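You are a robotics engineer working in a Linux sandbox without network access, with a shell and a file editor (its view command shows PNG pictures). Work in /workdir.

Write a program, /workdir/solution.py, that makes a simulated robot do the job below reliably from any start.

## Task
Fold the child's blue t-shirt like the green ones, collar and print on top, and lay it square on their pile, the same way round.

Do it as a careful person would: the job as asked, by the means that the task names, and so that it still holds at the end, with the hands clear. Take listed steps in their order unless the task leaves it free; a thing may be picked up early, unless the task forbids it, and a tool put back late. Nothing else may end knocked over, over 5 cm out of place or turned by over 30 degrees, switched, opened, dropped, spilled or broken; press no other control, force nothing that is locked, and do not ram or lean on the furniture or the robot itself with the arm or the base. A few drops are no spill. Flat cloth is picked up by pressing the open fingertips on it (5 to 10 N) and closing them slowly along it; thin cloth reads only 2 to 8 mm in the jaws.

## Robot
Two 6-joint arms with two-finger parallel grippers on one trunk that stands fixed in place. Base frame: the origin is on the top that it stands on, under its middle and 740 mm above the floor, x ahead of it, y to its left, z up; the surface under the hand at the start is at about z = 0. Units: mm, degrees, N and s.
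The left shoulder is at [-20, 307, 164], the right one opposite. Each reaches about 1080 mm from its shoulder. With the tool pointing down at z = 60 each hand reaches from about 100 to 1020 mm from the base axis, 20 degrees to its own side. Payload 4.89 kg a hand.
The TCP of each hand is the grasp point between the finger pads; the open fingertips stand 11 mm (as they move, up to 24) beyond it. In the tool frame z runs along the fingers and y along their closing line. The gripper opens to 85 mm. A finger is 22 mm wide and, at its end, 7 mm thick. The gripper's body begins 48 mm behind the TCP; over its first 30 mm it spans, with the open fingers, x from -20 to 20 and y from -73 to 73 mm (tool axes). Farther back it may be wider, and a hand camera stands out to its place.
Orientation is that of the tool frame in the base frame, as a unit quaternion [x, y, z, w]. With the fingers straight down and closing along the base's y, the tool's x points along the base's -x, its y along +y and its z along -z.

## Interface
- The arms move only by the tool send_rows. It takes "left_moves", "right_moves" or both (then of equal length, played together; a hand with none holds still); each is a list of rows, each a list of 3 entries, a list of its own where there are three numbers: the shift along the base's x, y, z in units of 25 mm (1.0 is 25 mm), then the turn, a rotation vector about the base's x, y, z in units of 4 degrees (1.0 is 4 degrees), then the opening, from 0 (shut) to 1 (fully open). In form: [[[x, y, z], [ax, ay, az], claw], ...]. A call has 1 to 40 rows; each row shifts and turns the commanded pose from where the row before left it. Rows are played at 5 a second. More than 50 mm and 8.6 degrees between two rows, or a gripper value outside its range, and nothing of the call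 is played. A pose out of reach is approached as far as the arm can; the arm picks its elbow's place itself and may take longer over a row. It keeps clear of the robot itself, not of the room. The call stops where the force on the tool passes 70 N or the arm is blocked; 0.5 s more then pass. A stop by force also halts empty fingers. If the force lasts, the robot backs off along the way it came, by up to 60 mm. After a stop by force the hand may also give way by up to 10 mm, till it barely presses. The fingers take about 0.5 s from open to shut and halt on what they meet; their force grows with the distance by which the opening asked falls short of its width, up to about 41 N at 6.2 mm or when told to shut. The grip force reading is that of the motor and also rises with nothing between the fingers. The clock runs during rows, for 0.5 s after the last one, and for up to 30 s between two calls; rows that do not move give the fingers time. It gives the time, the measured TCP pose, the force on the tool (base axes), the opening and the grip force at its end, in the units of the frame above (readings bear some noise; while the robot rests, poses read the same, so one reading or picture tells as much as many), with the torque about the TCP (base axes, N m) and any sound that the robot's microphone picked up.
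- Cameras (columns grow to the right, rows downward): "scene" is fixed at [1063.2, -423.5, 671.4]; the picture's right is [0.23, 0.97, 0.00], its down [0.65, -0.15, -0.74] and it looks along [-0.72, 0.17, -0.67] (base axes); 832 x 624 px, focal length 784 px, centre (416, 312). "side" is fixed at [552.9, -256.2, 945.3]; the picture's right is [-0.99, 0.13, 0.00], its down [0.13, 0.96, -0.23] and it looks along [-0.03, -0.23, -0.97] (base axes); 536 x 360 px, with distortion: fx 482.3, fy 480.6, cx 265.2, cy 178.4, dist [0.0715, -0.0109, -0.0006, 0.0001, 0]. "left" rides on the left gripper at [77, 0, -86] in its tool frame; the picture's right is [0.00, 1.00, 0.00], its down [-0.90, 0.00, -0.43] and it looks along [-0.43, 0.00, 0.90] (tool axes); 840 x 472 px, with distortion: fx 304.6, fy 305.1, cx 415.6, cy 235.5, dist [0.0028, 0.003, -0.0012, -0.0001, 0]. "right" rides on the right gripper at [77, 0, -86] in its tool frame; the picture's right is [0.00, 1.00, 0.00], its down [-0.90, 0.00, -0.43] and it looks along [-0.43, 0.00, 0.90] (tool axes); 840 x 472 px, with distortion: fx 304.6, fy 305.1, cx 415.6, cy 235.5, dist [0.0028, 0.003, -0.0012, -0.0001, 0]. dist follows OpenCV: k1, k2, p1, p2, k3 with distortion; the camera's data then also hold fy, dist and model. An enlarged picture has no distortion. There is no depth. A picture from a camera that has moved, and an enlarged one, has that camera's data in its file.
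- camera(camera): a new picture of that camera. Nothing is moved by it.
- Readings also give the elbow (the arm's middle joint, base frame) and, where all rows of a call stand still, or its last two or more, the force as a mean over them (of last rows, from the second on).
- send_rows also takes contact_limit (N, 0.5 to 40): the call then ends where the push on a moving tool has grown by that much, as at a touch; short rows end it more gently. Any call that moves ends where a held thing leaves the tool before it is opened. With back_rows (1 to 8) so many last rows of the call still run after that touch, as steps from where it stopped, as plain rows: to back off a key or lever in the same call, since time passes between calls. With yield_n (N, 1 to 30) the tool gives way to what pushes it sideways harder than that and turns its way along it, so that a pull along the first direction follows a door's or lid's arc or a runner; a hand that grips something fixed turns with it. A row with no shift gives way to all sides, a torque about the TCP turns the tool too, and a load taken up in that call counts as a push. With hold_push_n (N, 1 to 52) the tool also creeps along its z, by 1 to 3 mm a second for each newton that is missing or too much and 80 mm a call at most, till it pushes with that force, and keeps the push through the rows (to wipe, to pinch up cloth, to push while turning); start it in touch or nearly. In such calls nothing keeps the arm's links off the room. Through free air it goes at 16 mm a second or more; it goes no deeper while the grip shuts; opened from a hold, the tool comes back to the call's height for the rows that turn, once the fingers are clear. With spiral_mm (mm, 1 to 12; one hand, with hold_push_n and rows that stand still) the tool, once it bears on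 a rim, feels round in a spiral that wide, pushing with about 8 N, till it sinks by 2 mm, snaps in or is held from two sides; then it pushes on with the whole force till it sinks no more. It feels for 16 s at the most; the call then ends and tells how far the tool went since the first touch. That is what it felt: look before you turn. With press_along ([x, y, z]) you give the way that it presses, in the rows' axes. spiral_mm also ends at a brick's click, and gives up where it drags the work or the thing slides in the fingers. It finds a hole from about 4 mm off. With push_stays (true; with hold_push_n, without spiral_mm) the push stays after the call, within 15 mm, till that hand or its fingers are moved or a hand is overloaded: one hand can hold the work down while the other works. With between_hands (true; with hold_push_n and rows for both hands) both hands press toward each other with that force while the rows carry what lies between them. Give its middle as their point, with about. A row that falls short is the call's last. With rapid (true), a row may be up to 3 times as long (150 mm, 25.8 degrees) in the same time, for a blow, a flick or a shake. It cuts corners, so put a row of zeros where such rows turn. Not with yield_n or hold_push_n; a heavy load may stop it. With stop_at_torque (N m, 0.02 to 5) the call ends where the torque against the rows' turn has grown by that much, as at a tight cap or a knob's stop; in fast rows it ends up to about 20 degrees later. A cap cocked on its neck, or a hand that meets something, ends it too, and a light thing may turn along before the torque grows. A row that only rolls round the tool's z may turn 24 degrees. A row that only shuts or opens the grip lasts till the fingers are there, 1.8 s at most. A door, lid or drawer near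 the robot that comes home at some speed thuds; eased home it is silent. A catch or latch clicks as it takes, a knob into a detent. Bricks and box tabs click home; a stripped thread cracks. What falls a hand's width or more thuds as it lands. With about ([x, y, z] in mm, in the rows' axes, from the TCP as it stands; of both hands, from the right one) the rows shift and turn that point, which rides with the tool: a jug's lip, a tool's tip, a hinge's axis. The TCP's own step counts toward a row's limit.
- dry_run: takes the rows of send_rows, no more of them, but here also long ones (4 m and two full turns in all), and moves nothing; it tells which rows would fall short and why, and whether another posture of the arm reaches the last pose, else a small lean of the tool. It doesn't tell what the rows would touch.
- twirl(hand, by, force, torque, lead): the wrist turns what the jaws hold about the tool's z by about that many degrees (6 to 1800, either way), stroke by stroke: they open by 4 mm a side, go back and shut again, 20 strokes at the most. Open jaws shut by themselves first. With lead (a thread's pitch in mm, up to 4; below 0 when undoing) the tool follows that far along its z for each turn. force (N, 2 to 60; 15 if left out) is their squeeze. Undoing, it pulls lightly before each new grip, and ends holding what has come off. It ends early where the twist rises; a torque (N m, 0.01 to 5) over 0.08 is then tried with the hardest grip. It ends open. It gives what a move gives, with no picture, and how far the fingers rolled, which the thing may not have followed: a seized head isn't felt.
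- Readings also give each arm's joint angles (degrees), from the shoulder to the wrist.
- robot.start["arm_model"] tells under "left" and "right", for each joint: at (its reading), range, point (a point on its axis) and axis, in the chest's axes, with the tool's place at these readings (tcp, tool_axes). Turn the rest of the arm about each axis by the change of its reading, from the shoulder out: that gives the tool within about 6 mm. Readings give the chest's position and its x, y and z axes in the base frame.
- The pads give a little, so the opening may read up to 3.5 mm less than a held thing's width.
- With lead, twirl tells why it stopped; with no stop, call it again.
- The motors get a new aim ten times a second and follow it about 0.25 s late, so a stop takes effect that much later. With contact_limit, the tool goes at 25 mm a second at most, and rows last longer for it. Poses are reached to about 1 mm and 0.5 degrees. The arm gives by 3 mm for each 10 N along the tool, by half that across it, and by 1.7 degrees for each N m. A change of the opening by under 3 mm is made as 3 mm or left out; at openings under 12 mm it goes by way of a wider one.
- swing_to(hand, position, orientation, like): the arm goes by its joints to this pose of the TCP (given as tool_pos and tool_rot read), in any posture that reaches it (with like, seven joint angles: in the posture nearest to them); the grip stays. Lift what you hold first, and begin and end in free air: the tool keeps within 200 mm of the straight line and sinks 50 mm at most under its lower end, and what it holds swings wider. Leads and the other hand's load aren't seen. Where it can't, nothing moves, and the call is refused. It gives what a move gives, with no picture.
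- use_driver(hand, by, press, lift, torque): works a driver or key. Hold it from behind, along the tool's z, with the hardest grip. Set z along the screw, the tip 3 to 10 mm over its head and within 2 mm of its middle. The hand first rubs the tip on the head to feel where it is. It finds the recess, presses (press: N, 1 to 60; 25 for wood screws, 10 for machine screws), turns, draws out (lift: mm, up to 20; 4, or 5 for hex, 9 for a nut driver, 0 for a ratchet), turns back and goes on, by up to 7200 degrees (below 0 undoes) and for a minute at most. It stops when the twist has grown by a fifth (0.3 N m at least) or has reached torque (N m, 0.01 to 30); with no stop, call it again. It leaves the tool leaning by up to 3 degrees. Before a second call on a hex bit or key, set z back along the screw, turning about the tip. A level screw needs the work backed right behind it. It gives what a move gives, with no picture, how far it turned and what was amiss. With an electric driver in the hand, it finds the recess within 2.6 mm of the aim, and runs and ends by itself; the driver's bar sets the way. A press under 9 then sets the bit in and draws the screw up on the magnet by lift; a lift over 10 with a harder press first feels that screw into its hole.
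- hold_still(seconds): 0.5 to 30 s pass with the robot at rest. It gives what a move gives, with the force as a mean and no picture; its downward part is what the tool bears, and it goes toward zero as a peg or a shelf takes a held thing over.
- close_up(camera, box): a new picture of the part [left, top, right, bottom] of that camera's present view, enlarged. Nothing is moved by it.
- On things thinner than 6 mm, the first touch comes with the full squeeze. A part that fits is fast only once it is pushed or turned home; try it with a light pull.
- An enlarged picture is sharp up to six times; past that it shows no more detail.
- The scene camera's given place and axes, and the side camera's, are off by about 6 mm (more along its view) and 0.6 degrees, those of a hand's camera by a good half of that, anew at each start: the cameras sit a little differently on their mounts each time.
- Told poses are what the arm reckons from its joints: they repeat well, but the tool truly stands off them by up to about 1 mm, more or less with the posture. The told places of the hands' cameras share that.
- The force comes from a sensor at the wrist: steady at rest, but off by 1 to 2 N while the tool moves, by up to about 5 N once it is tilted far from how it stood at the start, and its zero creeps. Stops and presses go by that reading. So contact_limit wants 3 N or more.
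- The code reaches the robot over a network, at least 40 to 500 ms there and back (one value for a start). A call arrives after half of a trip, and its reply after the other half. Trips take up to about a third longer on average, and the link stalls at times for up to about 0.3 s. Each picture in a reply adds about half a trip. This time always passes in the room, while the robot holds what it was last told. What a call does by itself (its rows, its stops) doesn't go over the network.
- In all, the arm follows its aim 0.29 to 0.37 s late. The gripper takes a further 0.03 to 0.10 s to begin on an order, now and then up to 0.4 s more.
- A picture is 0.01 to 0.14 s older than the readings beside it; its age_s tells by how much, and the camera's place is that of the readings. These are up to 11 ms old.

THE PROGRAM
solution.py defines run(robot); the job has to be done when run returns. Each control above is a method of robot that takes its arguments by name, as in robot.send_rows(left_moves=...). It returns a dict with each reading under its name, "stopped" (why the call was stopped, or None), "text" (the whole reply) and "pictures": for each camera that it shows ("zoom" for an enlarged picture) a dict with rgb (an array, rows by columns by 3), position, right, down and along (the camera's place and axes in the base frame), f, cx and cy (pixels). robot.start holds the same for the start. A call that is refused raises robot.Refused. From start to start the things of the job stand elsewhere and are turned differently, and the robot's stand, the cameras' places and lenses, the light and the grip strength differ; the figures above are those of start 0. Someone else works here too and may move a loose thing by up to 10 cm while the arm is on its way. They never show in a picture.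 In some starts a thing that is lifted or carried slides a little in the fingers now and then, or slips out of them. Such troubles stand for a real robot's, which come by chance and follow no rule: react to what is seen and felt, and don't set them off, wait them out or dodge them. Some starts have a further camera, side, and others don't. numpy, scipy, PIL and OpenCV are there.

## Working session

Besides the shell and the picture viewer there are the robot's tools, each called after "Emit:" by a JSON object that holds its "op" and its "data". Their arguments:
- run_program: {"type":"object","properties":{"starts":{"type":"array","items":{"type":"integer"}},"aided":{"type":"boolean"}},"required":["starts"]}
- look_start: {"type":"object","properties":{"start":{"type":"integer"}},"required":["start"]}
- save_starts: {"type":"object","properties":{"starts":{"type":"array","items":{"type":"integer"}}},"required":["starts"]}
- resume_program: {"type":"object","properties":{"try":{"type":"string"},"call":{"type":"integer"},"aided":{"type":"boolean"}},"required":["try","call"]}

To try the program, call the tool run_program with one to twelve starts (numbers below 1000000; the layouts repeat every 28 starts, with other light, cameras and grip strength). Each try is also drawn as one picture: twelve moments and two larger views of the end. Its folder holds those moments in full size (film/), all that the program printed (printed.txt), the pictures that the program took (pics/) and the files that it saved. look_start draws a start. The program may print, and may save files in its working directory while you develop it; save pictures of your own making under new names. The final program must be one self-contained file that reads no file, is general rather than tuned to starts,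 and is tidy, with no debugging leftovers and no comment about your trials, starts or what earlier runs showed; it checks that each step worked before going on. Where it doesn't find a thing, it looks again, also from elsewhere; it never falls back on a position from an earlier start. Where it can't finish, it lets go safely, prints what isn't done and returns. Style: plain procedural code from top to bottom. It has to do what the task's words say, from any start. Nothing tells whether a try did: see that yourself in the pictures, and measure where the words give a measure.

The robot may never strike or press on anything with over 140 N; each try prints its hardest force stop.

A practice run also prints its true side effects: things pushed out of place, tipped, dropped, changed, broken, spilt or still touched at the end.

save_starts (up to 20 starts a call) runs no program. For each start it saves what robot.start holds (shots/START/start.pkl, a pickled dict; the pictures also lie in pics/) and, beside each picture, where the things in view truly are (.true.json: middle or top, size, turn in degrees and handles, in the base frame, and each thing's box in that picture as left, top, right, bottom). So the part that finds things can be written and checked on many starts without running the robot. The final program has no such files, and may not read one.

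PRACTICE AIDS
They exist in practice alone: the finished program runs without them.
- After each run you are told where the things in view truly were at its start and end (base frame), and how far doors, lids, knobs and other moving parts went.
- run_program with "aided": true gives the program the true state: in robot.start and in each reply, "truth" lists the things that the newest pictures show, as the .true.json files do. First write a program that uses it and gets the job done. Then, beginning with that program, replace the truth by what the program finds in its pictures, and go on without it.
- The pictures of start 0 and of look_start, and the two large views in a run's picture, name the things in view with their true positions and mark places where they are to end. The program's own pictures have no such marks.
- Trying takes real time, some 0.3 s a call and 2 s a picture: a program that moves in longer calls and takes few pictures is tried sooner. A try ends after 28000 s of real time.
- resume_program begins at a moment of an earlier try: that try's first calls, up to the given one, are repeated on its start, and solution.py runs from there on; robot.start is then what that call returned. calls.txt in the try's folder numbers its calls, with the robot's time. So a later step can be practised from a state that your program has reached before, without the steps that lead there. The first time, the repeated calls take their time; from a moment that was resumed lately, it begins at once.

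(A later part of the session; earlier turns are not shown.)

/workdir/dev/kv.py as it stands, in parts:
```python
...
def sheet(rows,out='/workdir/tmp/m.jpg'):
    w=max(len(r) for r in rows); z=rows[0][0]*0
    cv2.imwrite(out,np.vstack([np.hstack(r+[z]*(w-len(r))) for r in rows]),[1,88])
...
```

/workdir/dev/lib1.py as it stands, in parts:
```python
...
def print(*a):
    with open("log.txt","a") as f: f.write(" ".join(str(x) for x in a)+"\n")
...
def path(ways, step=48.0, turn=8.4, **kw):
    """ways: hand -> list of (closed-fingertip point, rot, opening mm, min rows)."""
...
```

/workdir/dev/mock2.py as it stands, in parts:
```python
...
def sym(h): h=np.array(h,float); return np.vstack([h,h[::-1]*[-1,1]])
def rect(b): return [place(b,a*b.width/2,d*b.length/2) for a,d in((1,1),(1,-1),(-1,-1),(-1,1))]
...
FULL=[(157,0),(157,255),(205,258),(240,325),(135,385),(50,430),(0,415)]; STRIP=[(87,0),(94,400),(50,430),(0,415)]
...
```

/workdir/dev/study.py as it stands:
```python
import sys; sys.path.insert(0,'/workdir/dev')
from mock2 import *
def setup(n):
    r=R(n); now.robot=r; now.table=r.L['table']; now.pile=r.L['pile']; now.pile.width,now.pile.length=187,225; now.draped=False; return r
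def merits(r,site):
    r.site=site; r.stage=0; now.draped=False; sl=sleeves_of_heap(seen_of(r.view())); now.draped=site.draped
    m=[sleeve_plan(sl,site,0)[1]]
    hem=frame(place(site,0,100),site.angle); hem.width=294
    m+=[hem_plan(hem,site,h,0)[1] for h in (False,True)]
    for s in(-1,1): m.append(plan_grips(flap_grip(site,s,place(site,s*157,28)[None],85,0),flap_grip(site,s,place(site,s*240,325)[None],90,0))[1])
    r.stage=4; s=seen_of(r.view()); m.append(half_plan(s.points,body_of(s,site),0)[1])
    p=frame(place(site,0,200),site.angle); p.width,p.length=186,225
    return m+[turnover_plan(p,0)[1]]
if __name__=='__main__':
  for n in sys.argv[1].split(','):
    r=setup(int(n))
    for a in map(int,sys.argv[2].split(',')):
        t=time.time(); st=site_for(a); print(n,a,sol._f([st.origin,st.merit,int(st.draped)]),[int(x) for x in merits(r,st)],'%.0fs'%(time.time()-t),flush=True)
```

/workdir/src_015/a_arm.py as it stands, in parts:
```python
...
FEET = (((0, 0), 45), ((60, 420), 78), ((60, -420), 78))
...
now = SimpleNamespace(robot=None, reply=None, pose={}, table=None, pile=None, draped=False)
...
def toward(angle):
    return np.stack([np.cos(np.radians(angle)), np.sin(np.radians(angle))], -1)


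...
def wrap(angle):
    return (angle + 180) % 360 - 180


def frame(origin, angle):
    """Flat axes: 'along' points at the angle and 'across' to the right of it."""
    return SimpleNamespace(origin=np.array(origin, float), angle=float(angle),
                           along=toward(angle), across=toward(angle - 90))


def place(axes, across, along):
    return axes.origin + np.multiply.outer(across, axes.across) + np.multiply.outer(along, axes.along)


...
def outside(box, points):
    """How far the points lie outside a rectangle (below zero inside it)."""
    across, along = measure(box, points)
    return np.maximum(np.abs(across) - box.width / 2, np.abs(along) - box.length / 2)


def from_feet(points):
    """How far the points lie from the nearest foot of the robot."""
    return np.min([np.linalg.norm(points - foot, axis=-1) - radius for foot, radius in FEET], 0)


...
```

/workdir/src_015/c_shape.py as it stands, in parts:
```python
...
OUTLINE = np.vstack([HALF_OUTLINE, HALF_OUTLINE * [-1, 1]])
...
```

View /workdir/tmp/m.jpg

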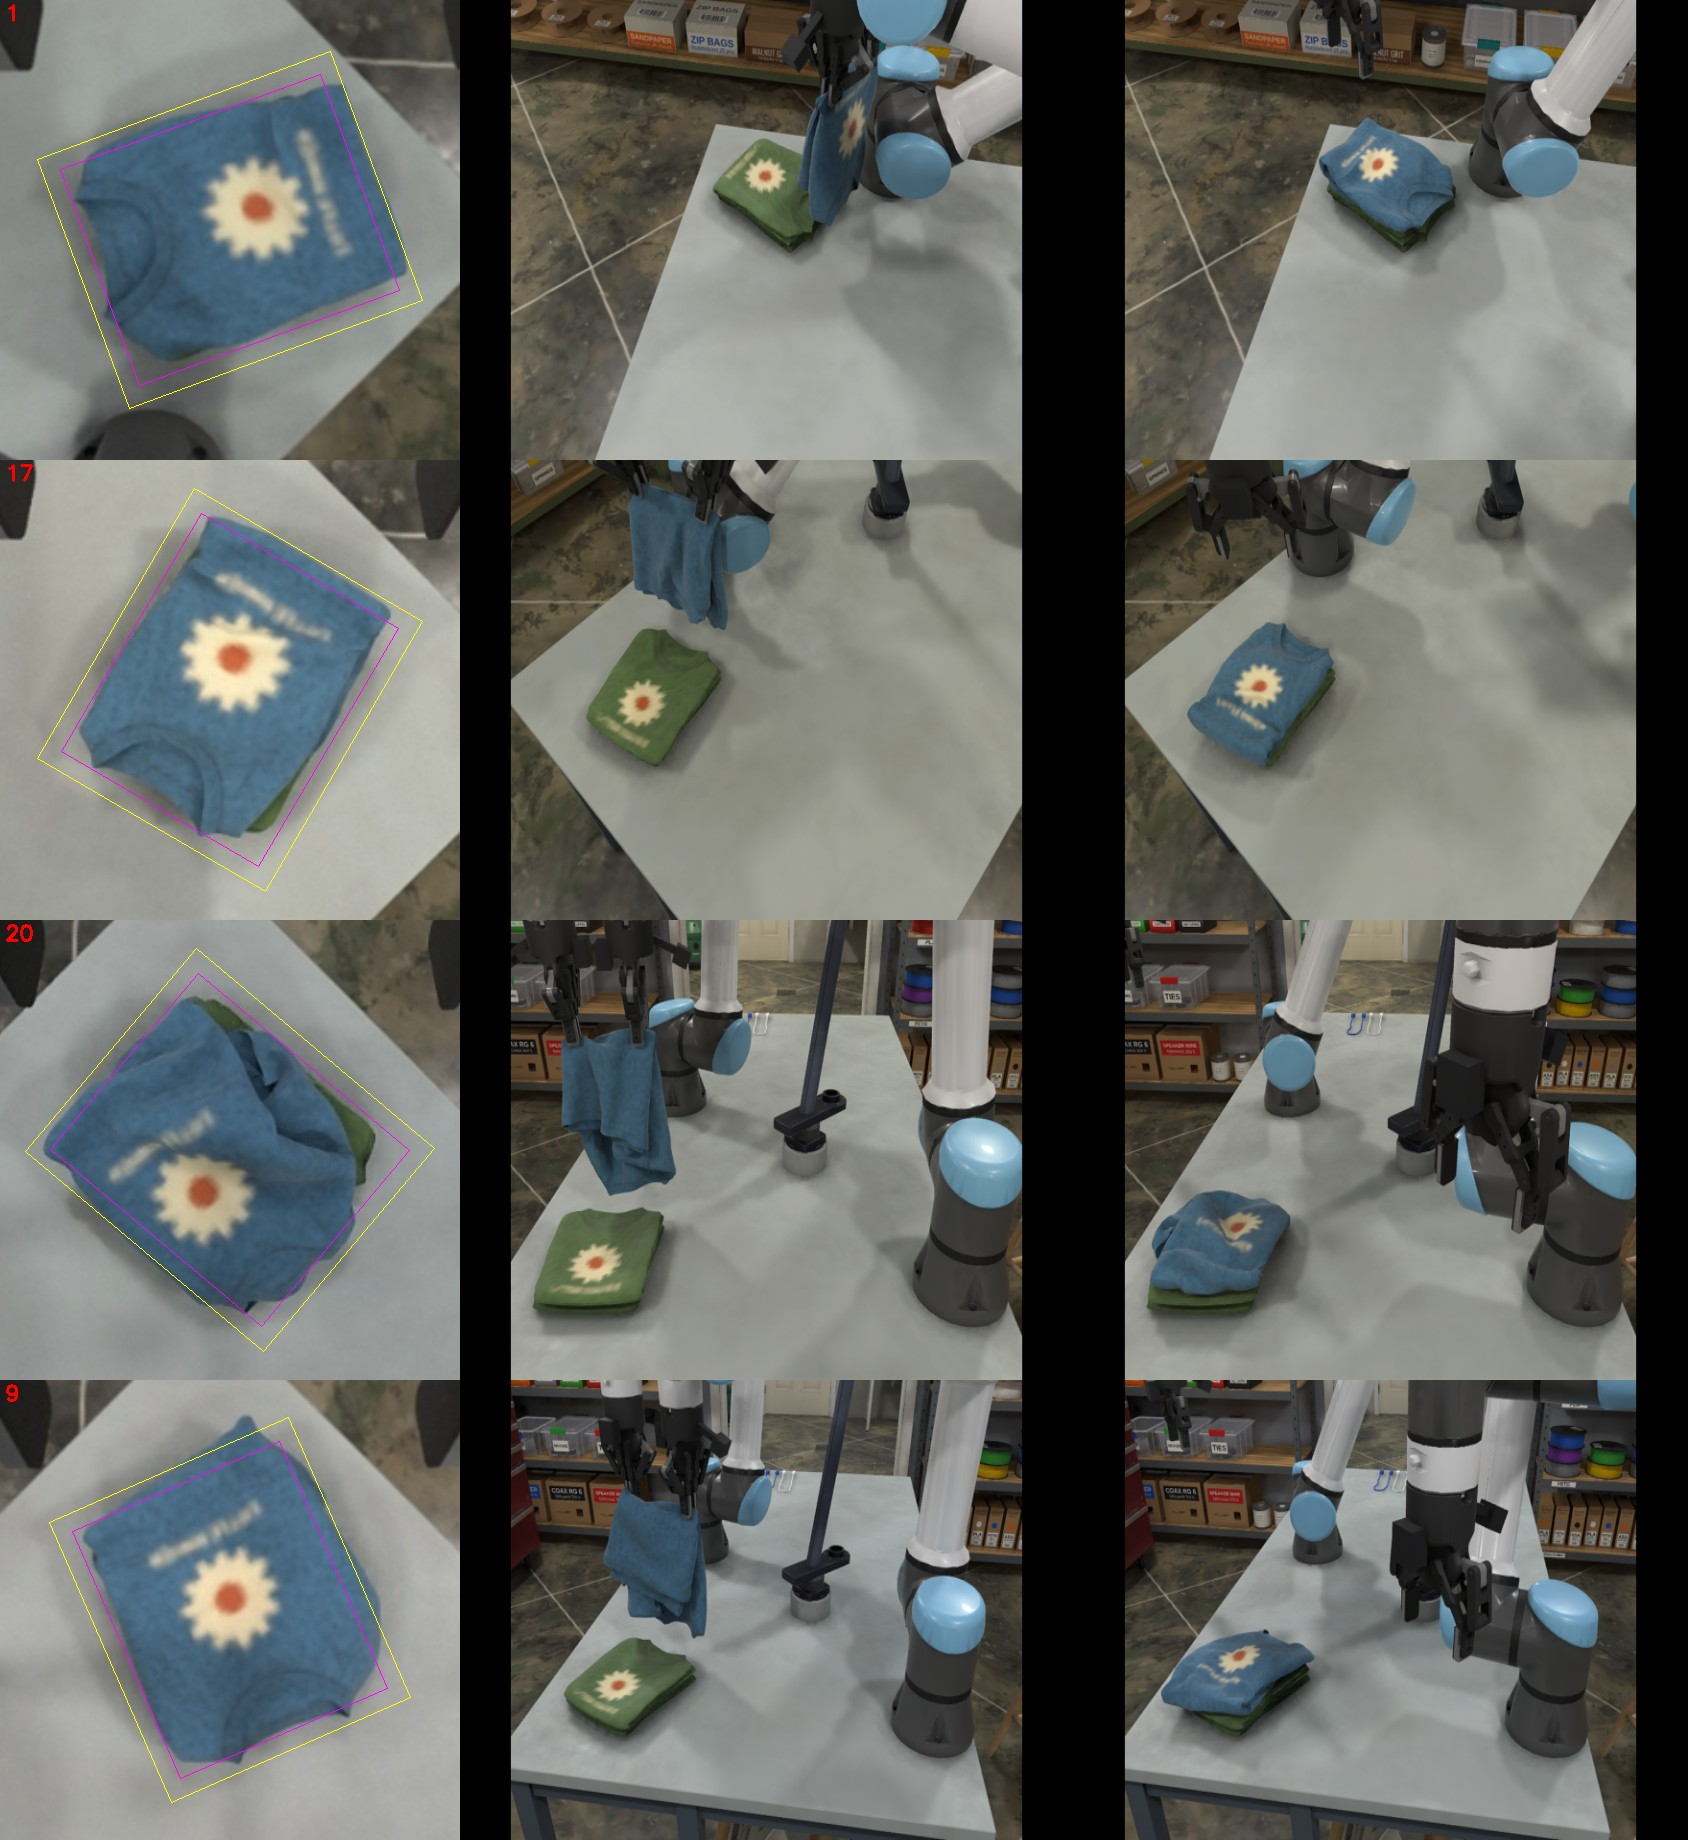

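```bash
cd /workdir; python dev/kv.py 015 3 7 -n310; grep -v "  pic\|^still" runs/015_start7/log.txt | cut -c1-260 | tail -22; echo; grep "^hem\|^spread\|^site" runs/015_start{3,1,17,20,9}/log.txt
```

```text
plan -46 (left (776 -400 10 -57 28 -44 44) (539 136 12 75 0.0 0.0 0.0)) (right (548 -396 10 137 0.0 0.0 44) (428 -277 12 165 0.0 0.0 0.0))
plan -46 (left (776 -400 10 -57 28 -44 44) (488 199 12 90 0.0 0.0 0.0)) (right (548 -396 10 -43 0.0 0.0 44) (488 -229 12 -0.0 0.0 0.0 0.0))
plan -46 (left (776 -400 10 -57 28 -44 44) (468 232 12 105 0.0 0.0 0.0)) (right (548 -396 10 -43 0.0 0.0 44) (579 -181 12 15 0.0 0.0 0.0))
plan -70 (left (776 -400 10 -57 28 -44 44) (274 217 12 150 -3.5 -2.0 0.0)) (right (548 -396 10 -43 0.0 0.0 44) (644 2.5 12 60 0.0 0.0 0.0))
plan -88 (left (776 -400 10 -207 46 -24 44) (219 179 12 15 0.0 0.0 0.0)) (right (548 -396 10 -43 0.0 0.0 44) (632 68 12 75 0.0 0.0 0.0))
site (284 184) -60 52 False
  #11 t=31.0 real 27 (l (544 -391 104) w45.2 F (0.8 -0.2 0.7) off907) (r (775 -400 101) w44.0 F (0.1 -0.2 0.7) off304) 
   T ((648 -399 3.0) (661 -419 2.0) (764 -400 1.0) (547 -420 2.0) (630 -344 1.0)) 0.29 67
   T ((648 -399 3.0) (661 -419 2.0) (764 -400 1.0) (547 -420 2.0) (630 -344 1.0)) 0.29 67
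  #14 t=33.6 real 16 (l (544 -391 34) w42.4 F (0.6 -0.1 1.0) off70) (r (775 -400 32) w44.0 F (0.1 0.3 0.9) off69) 
  #15 t=34.9 real 17 (l (544 -391 28) w42.4 F (1.0 -0.5 2.5) off1) (r (776 -400 27) w44.4 F (0.4 -0.2 2.9) off1) 
  #16 t=36.4 real 22 (l (544 -391 28) w42.4 F (-0.1 0.2 6.4) off0) (r (775 -400 27) w44.4 F (0.6 0.0 6.1) off0) 
  #17 t=43.4 real 116 (l (544 -391 30) w4.4 F (-0.2 0.6 5.9) off2) (r (776 -400 29) w4.4 F (-0.6 0.2 6.1) off2) 
  #18 t=49.1 real 94 (l (156 63 387) w4.0 F (-0.3 -0.3 0.0) off703) (r (451 234 388) w4.0 F (0.5 -0.2 -0.4) off799) 
  #19 t=51.8 real 37 (l (122 44 387) w4.0 F (2.3 1.0 -0.2) off66) (r (482 251 387) w4.0 F (-1.6 -0.8 -0.2) off65) stopped in row 6 (left hand): the force on the tool changed by as much as was asked; the commanded pose now li
  #20 t=53.9 real 31 (l (163 -20 210) w4.0 F (1.1 0.9 0.0) off469) (r (531 168 190) w4.0 F (-1.1 -0.3 0.0) off468) 
  #21 t=54.9 real 14 (l (167 -26 203) w4.0 F (0.9 1.3 -0.2) off289) (r (544 146 165) w4.0 F (-1.4 -0.5 0.5) off261) 
  #22 t=57.6 real 27 (l (166 -26 293) w44.0 F (0.1 -0.1 0.1) off90) (r (543 146 254) w44.0 F (0.6 0.3 -0.2) off90) 
  #23 t=61.5 real 7 (l (399 470 324) w85.2 F (0.1 0.1 0.3) off549) (r (471 -14 401) w85.2 F (0.9 -1.2 -0.7) off235) 
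   T ((208 59 2.0) (434 181 2.0) (574 147 8.0) (173 -27 1.0) (363 69 17)) 0.35 53
hem (305 86) -52 350 0.9 -44
  #25 t=65.3 real 5 (l (399 470 325) w85.2 F (0.2 -0.3 -0.1) off1) (r (399 -468 323) w85.2 F (0.5 0.2 0.3) off466) 

runs/015_start3/log.txt:site (138 -15) 0.0 67 False
runs/015_start3/log.txt:site (138 -15) 0.0 67 False
runs/015_start3/log.txt:hem (254 1.0) -5.2 285 1.0 -16
runs/015_start3/log.txt:hem (140 -18) 1.3 301 1.0 -5.9
runs/015_start3/log.txt:spread (140 -18) 4.2 381 30 -232 235 128448
runs/015_start3/log.txt:hem (140 -18) 1.3 301 1.0 -5.9
runs/015_start3/log.txt:hem (131 -15) 0.8 300 1.0 -4.1
runs/015_start3/log.txt:spread (131 -15) 1.6 398 0.7 -191 184 124564
runs/015_start3/log.txt:hem (131 -15) 0.8 300 1.0 -4.1
runs/015_start3/log.txt:hem (131 -16) 1.1 300 1.0 -3.9
runs/015_start3/log.txt:spread (131 -16) 2.6 389 0.3 -193 183 123024
runs/015_start3/log.txt:hem (131 -16) 1.1 300 1.0 -3.9
runs/015_start3/log.txt:site (138 -15) 0.0 67 False
runs/015_start3/log.txt:hem (204 -38) -1.2 297 1.0 -13
runs/015_start3/log.txt:hem (136 -21) 1.9 308 1.0 -7.3
runs/015_start3/log.txt:spread (136 -21) 4.1 407 4.3 -199 208 130256
runs/015_start3/log.txt:hem (136 -21) 1.9 308 1.0 -7.3
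runs/015_start3/log.txt:hem (117 -15) -0.4 306 1.0 -2.1
runs/015_start3/log.txt:spread (117 -15) 4.1 401 4.5 -193 183 126340
runs/015_start3/log.txt:hem (117 -15) -0.4 306 1.0 -2.1
runs/015_start3/log.txt:hem (124 -20) 2.6 306 1.0 -2.7
runs/015_start3/log.txt:spread (124 -20) 4.4 394 5.1 -194 187 123908
runs/015_start3/log.txt:hem (124 -20) 2.6 306 1.0 -2.7
runs/015_start1/log.txt:site (305 190) -75 51 False
runs/015_start1/log.txt:hem (352 96) -79 297 1.0 -10
runs/015_start1/log.txt:hem (308 199) -75 306 1.0 -1.7
runs/015_start1/log.txt:spread (308 199) -78 387 37 -252 217 126356
runs/015_start1/log.txt:hem (308 199) -75 306 1.0 -1.7
runs/015_start1/log.txt:hem (300 199) -73 311 1.0 -2.0
runs/015_start1/log.txt:spread (300 199) -73 412 1.4 -209 191 132104
runs/015_start17/log.txt:site (305 190) -75 47 False
runs/015_start17/log.txt:hem (348 79) -79 293 1.0 -13
runs/015_start17/log.txt:hem (300 193) -75 310 1.0 -2.7
runs/015_start17/log.txt:spread (300 193) -76 404 18 -243 232 133036
runs/015_start17/log.txt:hem (300 193) -75 310 1.0 -2.7
runs/015_start17/log.txt:hem (304 203) -76 308 1.0 -3.1
runs/015_start17/log.txt:spread (304 203) -74 412 1.5 -196 185 130700
runs/015_start20/log.txt:site (133 10) 0.0 45 True
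runs/015_start20/log.txt:hem (260 26) -4.1 296 1.0 -19
runs/015_start20/log.txt:hem (124 16) 2.2 316 1.0 -4.7
runs/015_start20/log.txt:spread (124 16) 3.2 417 8.6 -234 224 138376
runs/015_start9/log.txt:site (133 10) 0.0 47 True
runs/015_start9/log.txt:hem (245 36) -6.3 292 1.0 -17
runs/015_start9/log.txt:hem (133 22) -0.7 318 1.0 -10
runs/015_start9/log.txt:spread (133 22) 1.1 420 12 -226 240 138680
```

View /workdir/tmp/m.jpg

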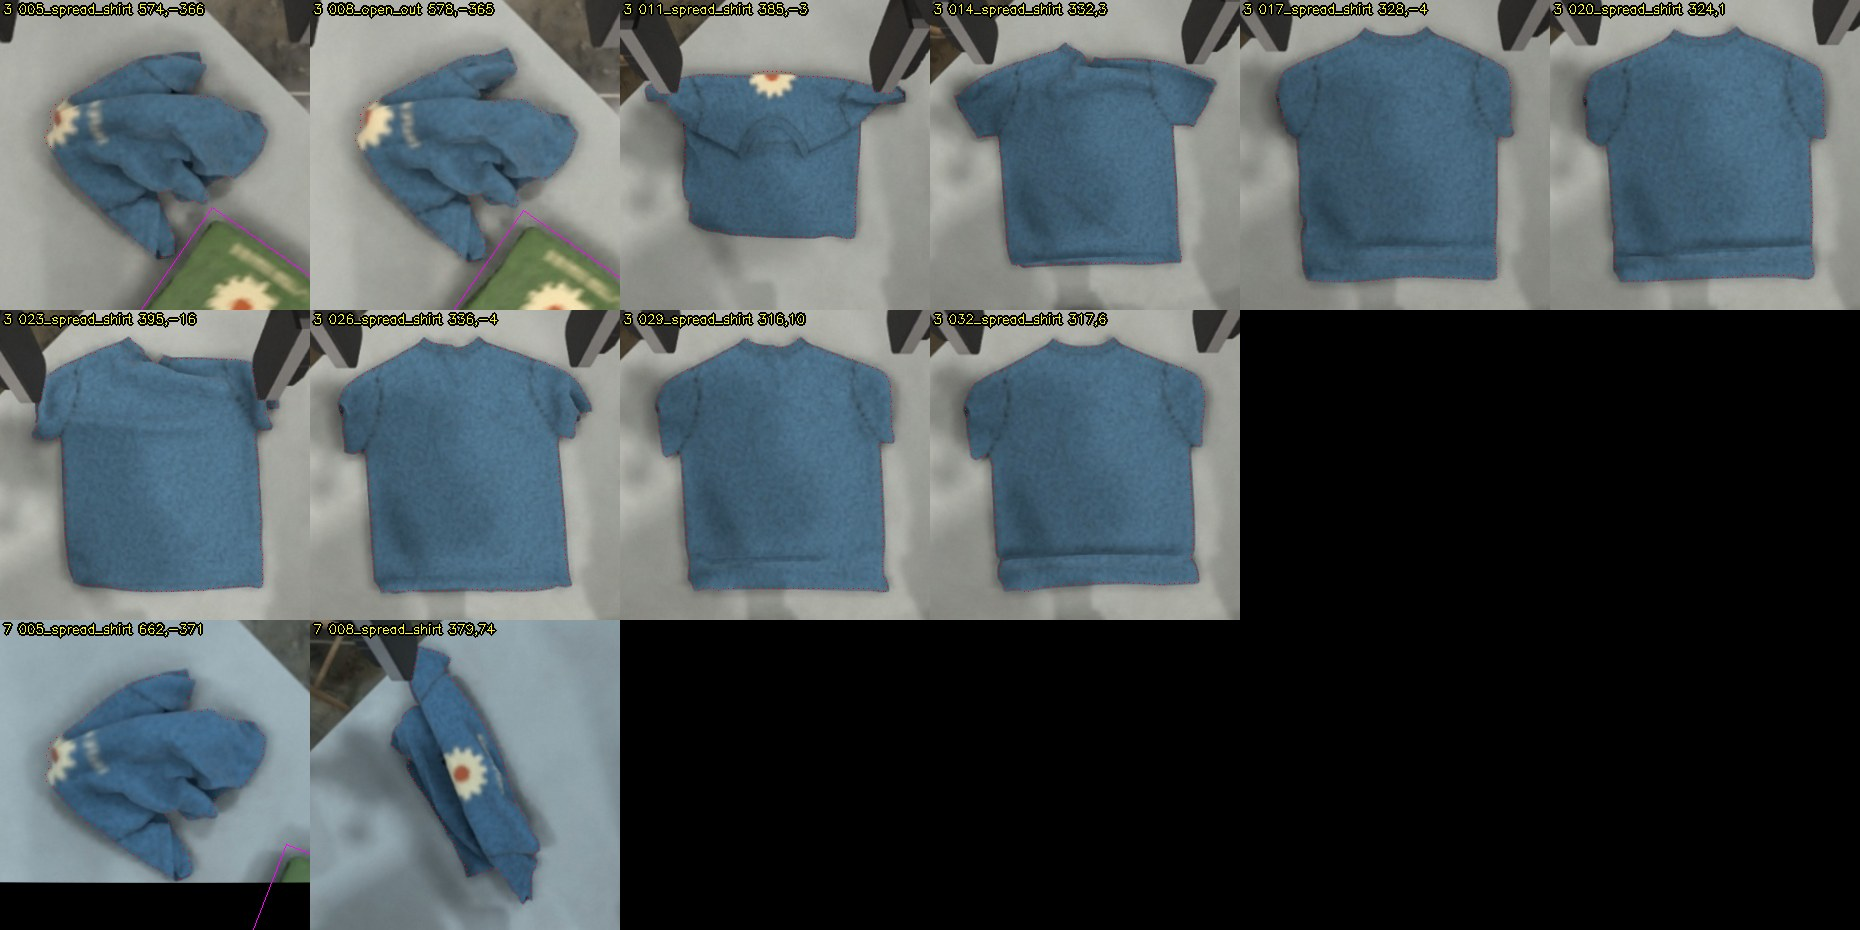

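```bash
cd /workdir; sed -n '18,23p' runs/015_start7/calls.txt | cut -c1-600; grep "^plan" runs/015_start7/log.txt | head -3 | cut -c1-220; echo; for s in 1 20 9; do echo == $s; grep -v "  pic\|^still" runs/015_start$s/log.txt | awk '/^strip/{c=1} c' | cut -c1-210; done
```

```text
18 49.1 s send_rows
19 51.8 s send_rows
20 53.9 s send_rows
21 54.9 s send_rows
22 57.6 s send_rows
23 61.5 s send_rows
plan -11 (right (776 -400 10 -147 0.0 0.0 44) (602 -93 12 -75 0.0 0.0 0.0)) (left (548 -396 10 -43 12 -11 44) (189 -204 12 -75 0.0 0.0 0.0))
plan -6.1 (right (776 -400 10 -147 0.0 0.0 44) (644 -13 12 -60 0.0 0.0 0.0)) (left (548 -396 10 -43 12 -11 44) (274 -227 12 -60 0.0 0.0 0.0))
plan -46 (left (776 -400 10 -57 28 -44 44) (539 136 12 75 0.0 0.0 0.0)) (right (548 -396 10 137 0.0 0.0 44) (428 -277 12 165 0.0 0.0 0.0))

== 1
strip (295 216) -72 426 1.1
plan 15 (left (350 221 5.0 -162 -3.2 -1.0 32) (461 -119 20 -162 -11 31 0.0)) (right (248 188 5.0 18 16 5.1 32) (359 -153 20 25 -8.3 33 0.0))
  #67 t=183.2 real 13 (l (351 222 98) w31.7 F (0.2 -0.9 0.1) off340) (r (241 185 100) w31.7 F (0.4 0.5 0.5) off410) 
   T ((286 205 20) (310 217 21) (404 -57 12) (354 -93 31) (430 -182 3.0)) 0.48 44
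   T ((286 205 20) (310 217 21) (404 -57 12) (354 -93 31) (430 -182 3.0)) 0.48 44
  #70 t=185.6 real 8 (l (351 222 28) w31.7 F (0.2 -0.7 0.7) off69) (r (242 185 30) w31.7 F (0.2 0.2 1.0) off70) 
  #71 t=187.0 real 16 (l (351 221 27) w31.7 F (-0.3 -0.3 5.7) off1) (r (242 186 28) w32.0 F (0.3 0.0 5.8) off1) 
  #72 t=193.9 real 89 (l (351 221 28) w5.1 F (0.8 -1.6 7.9) off1) (r (242 185 29) w4.8 F (0.4 0.4 4.4) off1) 
  #73 t=199.5 real 102 (l (464 -132 39) w4.5 F (-1.3 -2.0 -1.0) off358) (r (362 -166 39) w4.5 F (0.6 1.6 -1.2) off357) 
  #74 t=201.2 real 25 (l (470 -147 124) w31.7 F (-0.4 -1.7 -1.3) off88) (r (365 -183 124) w31.7 F (-0.3 0.8 -1.8) off87) 
  #75 t=207.3 real 14 (l (398 470 323) w85.1 F (-0.7 -0.2 -0.6) off639) (r (470 -83 401) w83.5 F (-0.8 0.2 -1.4) off305) 
   T ((403 -156 3.0) (420 -156 3.0) (400 -49 11) (350 -88 25) (426 -173 2.0)) 0.26 42
strip (354 24) -71 214 0.0
packet (352 27) -72 168 220 -72 179 36440
plan 11 (left (412 32 10 -162 -2.0 -0.6 36) (391 -563 56 -150 10 -37 0.0)) (right (301 -3.7 10 18 3.6 1.2 36) (284 -609 56 13 17 12 0.0))
  #77 t=217.4 real 17 (l (411 32 102) w37.8 F (0.1 -0.4 0.1) off491) (r (300 -4.8 103) w35.5 F (0.1 0.6 0.0) off348) 
   T ((403 -156 3.0) (420 -156 3.0) (400 -49 11) (350 -88 25) (426 -173 2.0)) 0.26 42
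   T ((403 -156 3.0) (420 -156 3.0) (400 -49 11) (350 -88 25) (426 -173 2.0)) 0.26 42
  #80 t=219.8 real 10 (l (411 32 32) w37.8 F (-0.3 -0.8 1.4) off69) (r (300 -4.9 34) w35.5 F (0.0 0.1 0.6) off69) 
  #81 t=221.7 real 29 (l (411 32 31) w35.2 F (-0.3 -1.0 5.1) off2) (r (301 -4.5 30) w35.5 F (-0.9 0.0 5.1) off1) 
  #82 t=228.2 real 119 (l (411 32 32) w6.7 F (-0.4 -0.9 7.0) off1) (r (301 -4.5 32) w9.0 F (0.8 0.9 7.1) off1) 
  #83 t=234.3 real 77 (l (314 -343 313) w6.4 F (-1.3 -1.0 -1.2) off484) (r (206 -388 314) w7.7 F (1.1 0.1 -1.3) off487) 
   T ((234 -397 115) (275 -369 115) (274 -356 200) (220 -403 174) (260 -347 78)) 0.08 312
  #85 t=237.9 real 33 (l (355 -466 191) w6.4 F (-0.4 0.1 -0.4) off181) (r (250 -519 193) w7.7 F (0.9 0.6 -0.4) off181) 
   T ((261 -456 44) (316 -442 43) (318 -489 68) (256 -502 60) (272 -369 30)) 0.19 190
  #87 t=240.5 real 27 (l (381 -535 104) w6.4 F (-0.9 -0.3 -1.1) off148) (r (274 -601 96) w7.7 F (2.0 1.9 -0.3) off153) 
   T ((261 -461 50) (322 -450 46) (319 -503 56) (260 -508 54) (283 -386 43)) 0.26 103
  #89 t=242.6 real 17 (l (377 -519 188) w36.5 F (0.5 1.2 -0.9) off87) (r (268 -607 185) w35.5 F (0.4 0.9 -1.0) off89) 
  #90 t=249.4 real 9 (l (400 470 324) w85.1 F (0.2 -0.7 -0.3) off1011) (r (376 -493 402) w84.8 F (-0.4 -0.5 -1.2) off261) 
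   T ((260 -461 50) (322 -450 45) (320 -503 57) (260 -508 54) (283 -385 43)) 0.29 90
  #92 t=251.7 real 2 (l (400 470 324) w85.1 F (0.1 -0.3 -0.4) off0) (r (400 -470 325) w84.8 F (-0.6 0.3 0.0) off90) 
== 20
strip (119 3.0) 1.4 418 4.6
plan 15 (left (129 63 5.0 -89 0.0 0.0 32) (472 72 62 -89 -35 -0.9 0.0)) (right (127 -54 5.0 91 0.0 0.0 32) (480 -45 62 91 -35 -0.9 0.0))
  #74 t=184.0 real 8 (l (129 64 98) w31.6 F (-0.2 -0.3 0.4) off423) (r (126 -54 98) w31.6 F (0.6 -0.2 0.8) off546) 
   T ((126 -14 23) (136 28 15) (446 -19 56) (349 -85 43) (525 23 43)) 0.50 71
   T ((126 -14 23) (136 28 15) (446 -19 56) (349 -85 43) (525 23 43)) 0.50 71
  #77 t=186.3 real 7 (l (129 63 28) w31.6 F (-0.2 0.4 1.8) off70) (r (126 -54 28) w31.6 F (0.3 0.0 1.9) off70) 
  #78 t=187.7 real 17 (l (129 63 27) w32.1 F (-0.8 0.7 5.4) off0) (r (126 -54 27) w32.1 F (0.3 0.4 5.3) off1) 
  #79 t=194.5 real 128 (l (129 63 28) w3.5 F (-1.3 0.1 6.3) off1) (r (127 -54 28) w4.9 F (0.6 0.2 6.1) off1) 
  #80 t=199.7 real 71 (l (486 73 81) w3.2 F (-2.2 0.1 0.4) off349) (r (494 -44 81) w2.7 F (1.4 -0.1 0.5) off359) 
  #81 t=201.7 real 23 (l (503 74 166) w32.4 F (-1.7 0.1 -0.3) off87) (r (512 -44 166) w31.6 F (1.5 -0.3 0.0) off87) 
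  #82 t=205.9 real 9 (l (497 23 401) w85.3 F (-0.7 0.0 0.1) off239) (r (400 -470 324) w85.3 F (0.5 0.3 0.5) off463) 
   T ((484 0.0 48) (488 48 52) (447 -19 53) (347 -80 45) (524 24 43)) 0.28 77
strip (316 8.7) 3.1 218 5.6
packet (312 2.1) 1.8 182 225 1.3 198 38548
plan 15 (left (324 67 10 -88 0.0 0.0 36) (489 102 56 -40 -12 -15 0.0)) (right (328 -72 52 92 0.0 0.0 36) (596 12 56 140 -12 -15 0.0))
  #84 t=210.9 real 10 (l (324 68 102) w36.5 F (-0.1 0.1 0.3) off345) (r (328 -72 145) w36.5 F (-0.2 0.1 1.1) off441) 
   T ((484 0.0 48) (488 48 52) (447 -19 53) (347 -80 45) (524 24 43)) 0.28 77
   T ((484 0.0 48) (488 48 52) (447 -19 53) (347 -80 45) (524 24 43)) 0.28 77
  #87 t=213.1 real 12 (l (324 68 33) w36.5 F (0.1 -0.3 2.1) off69) (r (327 -73 75) w36.5 F (0.2 0.3 1.1) off70) 
  #88 t=214.4 real 24 (l (323 68 31) w36.5 F (-0.7 -0.3 4.1) off1) (r (327 -72 71) w36.5 F (0.2 -0.1 1.1) off1) 
  #89 t=216.0 real 30 (l (324 68 30) w37.3 F (-0.1 -0.1 7.2) off0) (r (328 -72 67) w36.5 F (0.1 0.3 1.6) off0) 
  #90 t=217.9 real 37 (l (324 68 30) w36.7 F (-0.3 -0.7 6.6) off0) (r (328 -72 61) w36.5 F (0.0 0.0 1.7) off0) 
  #91 t=220.3 real 36 (l (324 68 30) w36.7 F (-0.4 -0.9 6.6) off0) (r (327 -73 55) w36.5 F (-0.9 -0.4 3.1) off0) 
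  #92 t=223.1 real 36 (l (324 68 32) w7.6 F (1.4 0.6 8.1) off1) (r (328 -72 55) w0.0 F (0.0 0.3 0.3) off1) 
  #93 t=225.8 real 29 (l (323 69 119) w35.9 F (0.0 -0.3 -0.7) off90) (r (328 -72 146) w35.9 F (0.3 0.2 0.0) off90) 
  #94 t=229.3 real 4 (l (491 10 401) w85.3 F (-1.5 -0.1 -0.3) off332) (r (401 -470 324) w85.3 F (0.1 0.3 -0.1) off442) 
   T ((474 -8.0 52) (481 46 54) (448 -19 52) (348 -76 34) (524 27 43)) 0.27 80
packet (318 -1.5) 5.7 180 231 6.6 197 38312
plan 15 (left (329 64 10 -84 0.1 -1.4 41) (489 101 56 -40 -11 -16 0.0)) (right (340 -44 52 96 -0.0 0.0 41) (572 32 56 140 -12 -15 0.0))
  #96 t=239.8 real 10 (l (329 65 102) w40.5 F (-0.2 -0.1 0.3) off341) (r (341 -44 144) w41.3 F (0.1 0.2 1.0) off467) 
   T ((474 -8.0 52) (481 46 54) (448 -19 52) (348 -76 34) (524 27 43)) 0.27 80
   T ((474 -8.0 52) (481 46 54) (448 -19 52) (348 -76 34) (524 27 43)) 0.27 80
  #99 t=242.1 real 8 (l (329 65 32) w40.8 F (0.0 -0.7 1.9) off70) (r (341 -44 75) w41.3 F (0.0 0.3 3.4) off69) 
  #100 t=243.4 real 16 (l (329 64 31) w40.8 F (-0.2 -0.2 3.8) off1) (r (342 -44 73) w41.3 F (-0.2 0.1 6.2) off1) 
  #101 t=245.2 real 26 (l (329 65 32) w8.1 F (-0.1 -0.8 4.6) off2) (r (340 -44 74) w4.9 F (-0.3 0.3 2.3) off2) 
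  #102 t=251.2 real 113 (l (336 -79 313) w7.3 F (-0.3 0.3 -0.3) off318) (r (421 -150 315) w4.1 F (0.1 0.4 -0.1) off274) 
   T ((406 -134 158) (376 -69 133) (375 -133 142) (421 -178 256) (367 -75 61)) 0.11 311
  #104 t=254.8 real 44 (l (426 29 192) w7.3 F (-0.3 -0.3 0.2) off181) (r (510 -43 193) w4.1 F (0.2 -0.4 0.3) off182) 
   T ((481 -57 43) (420 -12 46) (474 -69 50) (508 -80 147) (368 -84 10)) 0.19 191
  #106 t=257.6 real 52 (l (493 108 79) w7.3 F (-1.2 -0.8 1.9) off151) (r (577 37 80) w4.3 F (-0.2 -0.2 1.8) off152) 
   T ((486 -52 46) (427 -2.0 47) (481 -55 53) (569 -43 68) (356 -75 33)) 0.28 107
  #108 t=259.8 real 20 (l (498 116 167) w41.3 F (-0.3 -0.2 -0.1) off89) (r (584 44 168) w41.3 F (0.4 -0.2 -0.2) off88) 
  #109 t=264.8 real 7 (l (400 470 324) w82.9 F (0.5 -0.1 -0.6) off404) (r (546 -19 403) w82.9 F (1.3 0.5 -0.4) off246) 
   T ((486 -52 45) (426 -3.0 47) (481 -56 52) (568 -46 70) (353 -76 35)) 0.29 104
  #111 t=269.0 real 5 (l (400 469 324) w82.9 F (0.4 -0.3 -0.1) off1) (r (400 -470 324) w82.9 F (0.1 0.9 0.0) off478) 
== 9
strip (126 21) 0.6 425 11
plan 15 (left (141 82 5.0 -89 0.0 0.0 32) (500 82 62 -89 -35 -0.4 0.0)) (right (133 -32 5.0 91 0.0 0.0 32) (510 -32 62 91 -35 -0.4 0.0))
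  #58 t=158.1 real 10 (l (140 83 98) w32.5 F (0.1 0.1 -0.1) off421) (r (133 -31 98) w32.5 F (-0.1 -0.1 0.1) off559) 
   T ((134 15 22) (144 46 18) (464 -2.0 57) (464 73 57) (539 22 44)) 0.49 69
   T ((134 15 22) (144 46 18) (464 -2.0 57) (464 73 57) (539 22 44)) 0.49 69
  #61 t=160.3 real 10 (l (140 83 29) w32.5 F (0.0 0.6 4.3) off70) (r (132 -32 28) w32.5 F (0.0 -0.2 2.1) off70) 
  #62 t=161.7 real 20 (l (140 83 29) w32.5 F (-0.4 0.9 6.3) off1) (r (132 -31 28) w32.5 F (-0.8 -1.0 5.7) off1) 
  #63 t=172.8 real 165 (l (141 83 30) w2.8 F (1.4 0.1 6.6) off1) (r (132 -31 28) w3.5 F (1.6 0.0 6.6) off1) 
  #64 t=178.2 real 94 (l (514 82 82) w2.5 F (0.9 0.1 0.2) off364) (r (523 -32 82) w2.5 F (-1.1 0.9 0.4) off383) 
  #65 t=180.3 real 32 (l (531 83 166) w32.5 F (0.8 0.1 -0.3) off86) (r (540 -32 166) w32.5 F (-0.9 0.4 -0.1) off87) 
  #66 t=184.4 real 7 (l (510 31 401) w85.2 F (0.6 0.1 -0.6) off240) (r (400 -470 323) w85.2 F (-0.3 0.1 0.2) off481) 
   T ((520 18 45) (491 69 57) (462 -3.0 53) (462 73 56) (537 23 43)) 0.27 82
strip (326 24) 1.6 221 12
packet (322 29) -1.7 182 236 0.0 198 40764
plan 16 (left (338 94 18 -92 0.0 0.0 36) (534 96 56 -66 -17 -7.6 0.0)) (right (338 -49 33 -1.7 0.0 0.0 36) (591 -34 56 24 -17 -7.6 0.0))
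  #68 t=190.2 real 10 (l (337 94 111) w36.5 F (0.1 0.4 -0.4) off339) (r (337 -50 125) w36.5 F (-0.4 0.0 0.0) off470) 
   T ((520 18 45) (491 69 57) (462 -3.0 53) (462 73 56) (537 23 43)) 0.27 82
   T ((520 18 45) (491 69 57) (462 -3.0 53) (462 73 56) (537 23 43)) 0.27 82
  #71 t=192.4 real 17 (l (337 94 41) w36.5 F (0.1 0.2 0.8) off70) (r (337 -49 56) w36.8 F (-1.2 0.1 2.4) off69) 
  #72 t=193.8 real 29 (l (337 94 37) w36.5 F (0.0 -0.1 1.7) off1) (r (336 -49 53) w36.8 F (-1.2 0.0 2.2) off1) 
  #73 t=195.3 real 27 (l (337 94 33) w36.5 F (-0.2 -0.5 3.3) off0) (r (337 -50 50) w36.8 F (-2.1 -0.1 2.5) off0) 
  #74 t=197.2 real 35 (l (338 93 31) w36.8 F (-0.2 0.2 6.9) off0) (r (337 -49 45) w36.8 F (-1.5 0.1 2.1) off0) 
  #75 t=199.6 real 40 (l (337 93 31) w36.8 F (-0.6 0.0 6.8) off0) (r (337 -49 38) w36.8 F (-1.9 0.5 3.1) off0) 
  #76 t=201.6 real 43 (l (338 94 32) w7.2 F (0.1 0.1 8.7) off1) (r (337 -49 39) w1.5 F (-0.6 1.0 0.7) off1) 
  #77 t=207.7 real 149 (l (322 4.4 308) w6.5 F (0.4 0.5 -0.9) off294) (r (379 -127 309) w1.5 F (0.0 0.4 -0.1) off285) 
   T ((415 -127 146) (347 2.0 129) (361 -77 124) (379 -61 84) (322 -59 56)) 0.12 313
  #79 t=211.3 real 30 (l (450 61 187) w6.5 F (0.4 0.0 -0.3) off181) (r (506 -71 187) w1.5 F (-0.7 0.3 0.1) off181) 
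   T ((513 -99 42) (401 24 50) (419 -52 47) (391 -51 43) (350 -50 2.0)) 0.24 189
  #81 t=213.9 real 27 (l (541 100 79) w6.5 F (-0.2 0.3 2.4) off144) (r (598 -31 79) w1.5 F (-2.0 -0.3 3.2) off145) 
   T ((509 -93 22) (421 31 54) (446 -46 47) (418 -43 55) (364 -52 36)) 0.33 77
  #83 t=215.8 real 17 (l (550 104 167) w36.5 F (0.1 0.5 -0.2) off89) (r (606 -27 167) w36.8 F (-0.6 0.3 0.2) off89) 
  #84 t=219.0 real 5 (l (400 471 323) w85.2 F (0.1 0.5 -0.7) off425) (r (542 -3.2 402) w85.2 F (-0.5 0.7 0.1) off247) 
   T ((509 -93 20) (419 30 54) (446 -47 47) (416 -45 53) (365 -52 34)) 0.34 78
  #86 t=223.2 real 5 (l (401 470 323) w85.2 F (0.2 0.2 -0.7) off1) (r (400 -469 324) w85.2 F (0.2 -0.2 0.4) off492) 
```

```bash
cd /workdir; export OMP_NUM_THREADS=1 OPENBLAS_NUM_THREADS=1; cat > dev/siteB.py <<'E'
import sys; sys.path.insert(0,'/workdir/dev')
from study import *
STR=np.array([(u,v) for u in(-90,-45,0,45,90) for v in range(0,430,35)],float)
def best(angle):
    mid=np.stack(np.meshgrid(np.arange(100,620,6.),np.arange(-400,401,6.)),-1).reshape(-1,2)
    axes=frame(-212*toward(angle),angle)
    cloth=mid[:,None]+place(axes,*OUTLINE.T); strip=mid[:,None]+place(axes,*STR.T)
    t=-outside(now.table,cloth).max(1); f=from_feet(cloth).min(1); p=outside(now.pile,strip).min(1)
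    m=np.min([t+25,f-25,p-10],0); i=m.argmax()
    return m[i],frame(mid[i]+axes.origin,angle),(int(t[i]),int(f[i]),int(p[i]))
tiles=[]
for n in (5,6,9,12,15,18,20,21,22,23,25,27):
    r=setup(n); res=sorted([best(a) for a in range(-180,180,10)],key=lambda x:-x[0])
    print(n,*['%d:%d%s'%(x[1].angle,x[0],x[2]) for x in res[:6]],flush=True)
    im=np.full((470,470,3),60,np.uint8); to=lambda P:np.stack([(650-P[...,1])/2.8,(950-P[...,0])/2.8],-1).astype(np.int32)
    cv2.fillPoly(im,[to(np.array(rect(now.table)))],(220,220,220)); cv2.fillPoly(im,[to(np.array(rect(now.pile)))],(40,160,40))
    for c,rad in FEET: cv2.circle(im,tuple(int(v) for v in to(np.array(c,float))),int(rad/2.8),(0,0,0),-1)
    cols=[(255,0,0),(0,0,255)]
    picks=[res[0]]+[x for x in res if abs(wrap(x[1].angle-res[0][1].angle))>50][:1]
    for x,c in zip(picks,cols): cv2.polylines(im,[to(place(x[1],*sym(FULL).T))],True,c,1)
    cv2.putText(im,str(n),(5,20),0,.7,(0,255,255),2); tiles.append(im)
sheet([tiles[i:i+4] for i in range(0,12,4)])
E
python dev/siteB.py
```

```text
5 130:24(0, 53, 38) -130:23(-1, 50, 33) -30:22(-2, 49, 42) -40:22(0, 47, 72) -20:20(-2, 45, 33) 140:20(0, 47, 30)
6 130:13(-11, 41, 38) 40:12(-10, 37, 45) 140:11(14, 36, 23) -140:9(-14, 34, 81) 30:8(-12, 34, 18) 120:8(-14, 33, 19)
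9 30:32(10, 57, 45) 20:31(6, 59, 41) 40:29(8, 58, 39) -140:27(4, 52, 40) -130:25(4, 50, 36) -150:23(4, 48, 38)
12 30:25(3, 50, 35) -30:17(-6, 42, 27) 140:16(-8, 43, 28) 130:12(-8, 37, 25) -140:12(31, 38, 22) -130:12(14, 39, 22)
15 -20:1(-23, 28, 11) -30:1(-23, 31, 16) 140:-1(12, 26, 8) 130:-2(0, 22, 8) -100:-3(-7, 21, 7) -110:-3(14, 21, 7)
18 -130:38(16, 63, 56) 40:33(8, 60, 44) 30:31(10, 57, 41) 80:30(51, 55, 41) -120:29(4, 56, 40) -140:29(4, 57, 39)
20 -130:38(16, 63, 55) 40:33(8, 60, 48) 30:31(10, 56, 47) -140:29(8, 54, 39) 20:27(2, 53, 37) 50:24(0, 49, 44)
21 -30:20(-4, 48, 30) 140:18(-2, 43, 28) 130:17(-6, 43, 27) -20:15(-8, 43, 25) -40:13(-2, 38, 25) 120:12(-10, 37, 28)
22 -130:40(16, 65, 54) -140:37(12, 65, 51) 40:37(12, 62, 53) 30:36(14, 62, 46) 20:33(10, 58, 43) 80:27(55, 52, 38)
23 130:12(-12, 37, 38) 140:12(-8, 37, 22) 70:11(3, 36, 21) 60:8(24, 34, 18) -30:7(-15, 32, 20) 120:7(-16, 32, 19)
25 140:15(-8, 43, 25) 130:12(-8, 37, 26) 120:12(-12, 37, 25) -40:10(-13, 35, 21) -30:8(-10, 33, 20) 70:6(1, 31, 17)
27 30:32(10, 57, 45) 40:28(3, 55, 39) -140:27(4, 52, 38) 20:27(2, 53, 37) -130:24(0, 50, 35) -150:23(4, 48, 35)Traceback (most recent call last):
  File "/workdir/dev/siteB.py", line 22, in <module>
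    sheet([tiles[i:i+4] for i in range(0,12,4)])
    ^^^^^
NameError: name 'sheet' is not defined
```

View /workdir/tmp/m.jpg

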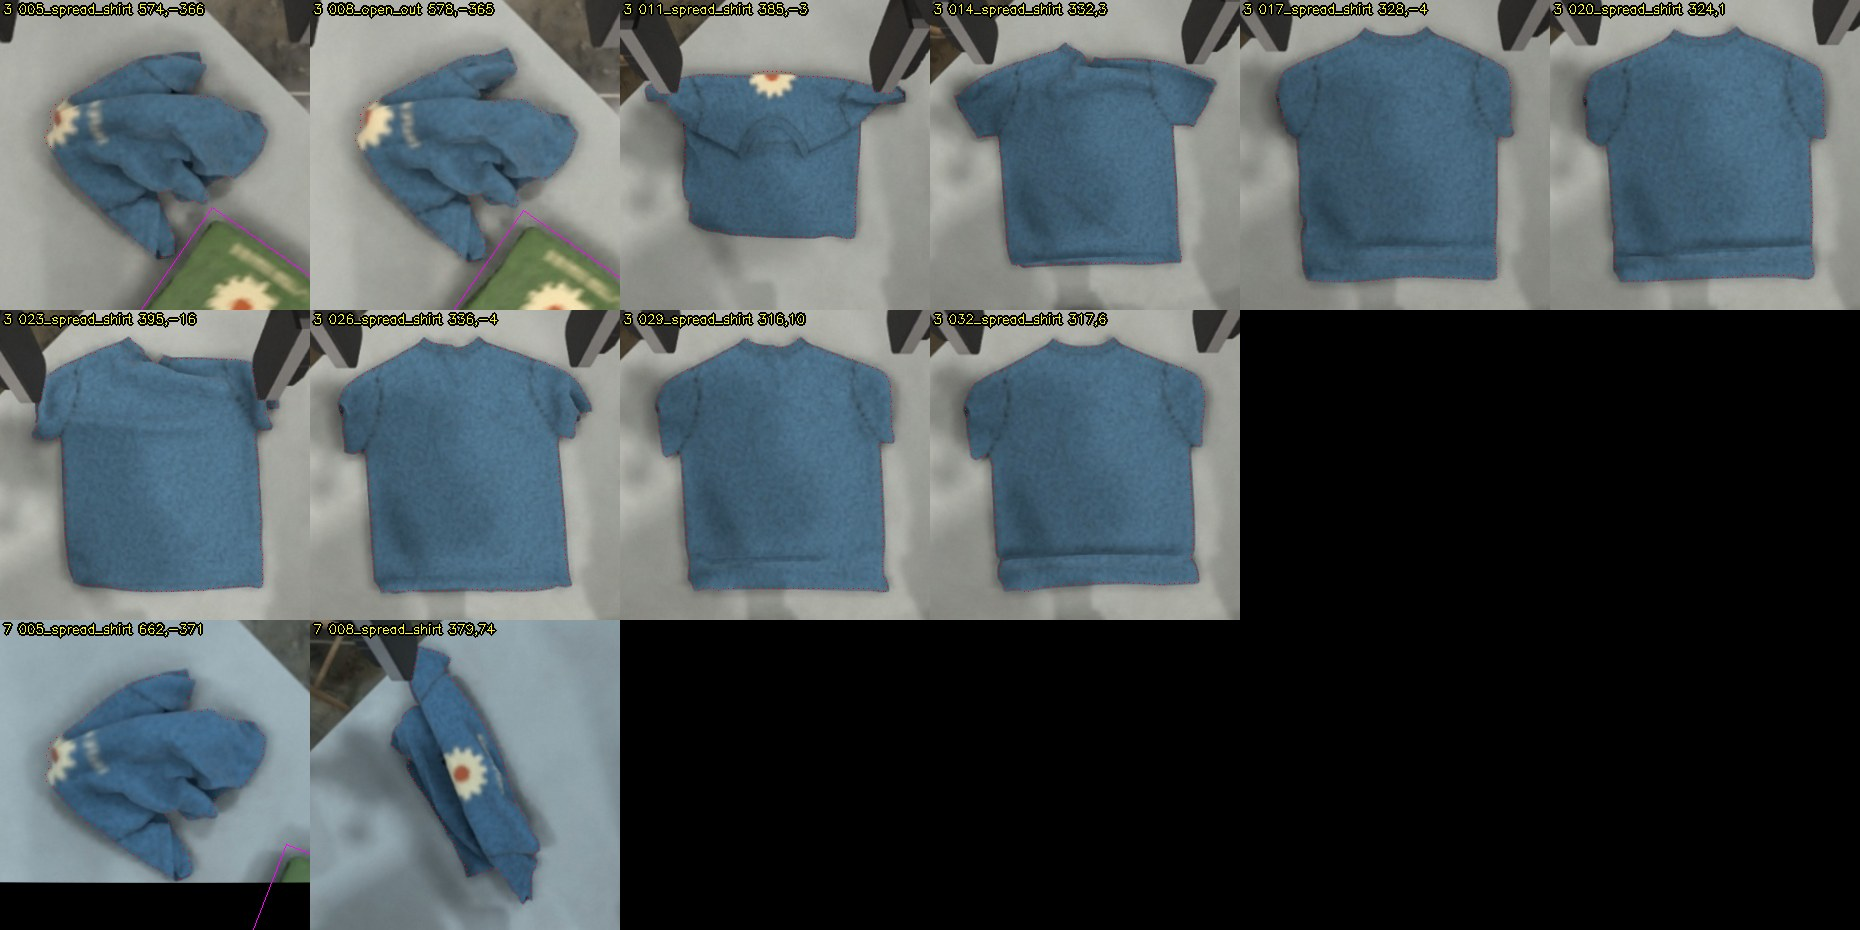

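```bash
cd /workdir; export OMP_NUM_THREADS=1 OPENBLAS_NUM_THREADS=1; sed -i 's/^from study import \*/from study import *\nfrom kv import sheet/' dev/siteB.py; python dev/siteB.py > /dev/null
```

```text
(no output)
```

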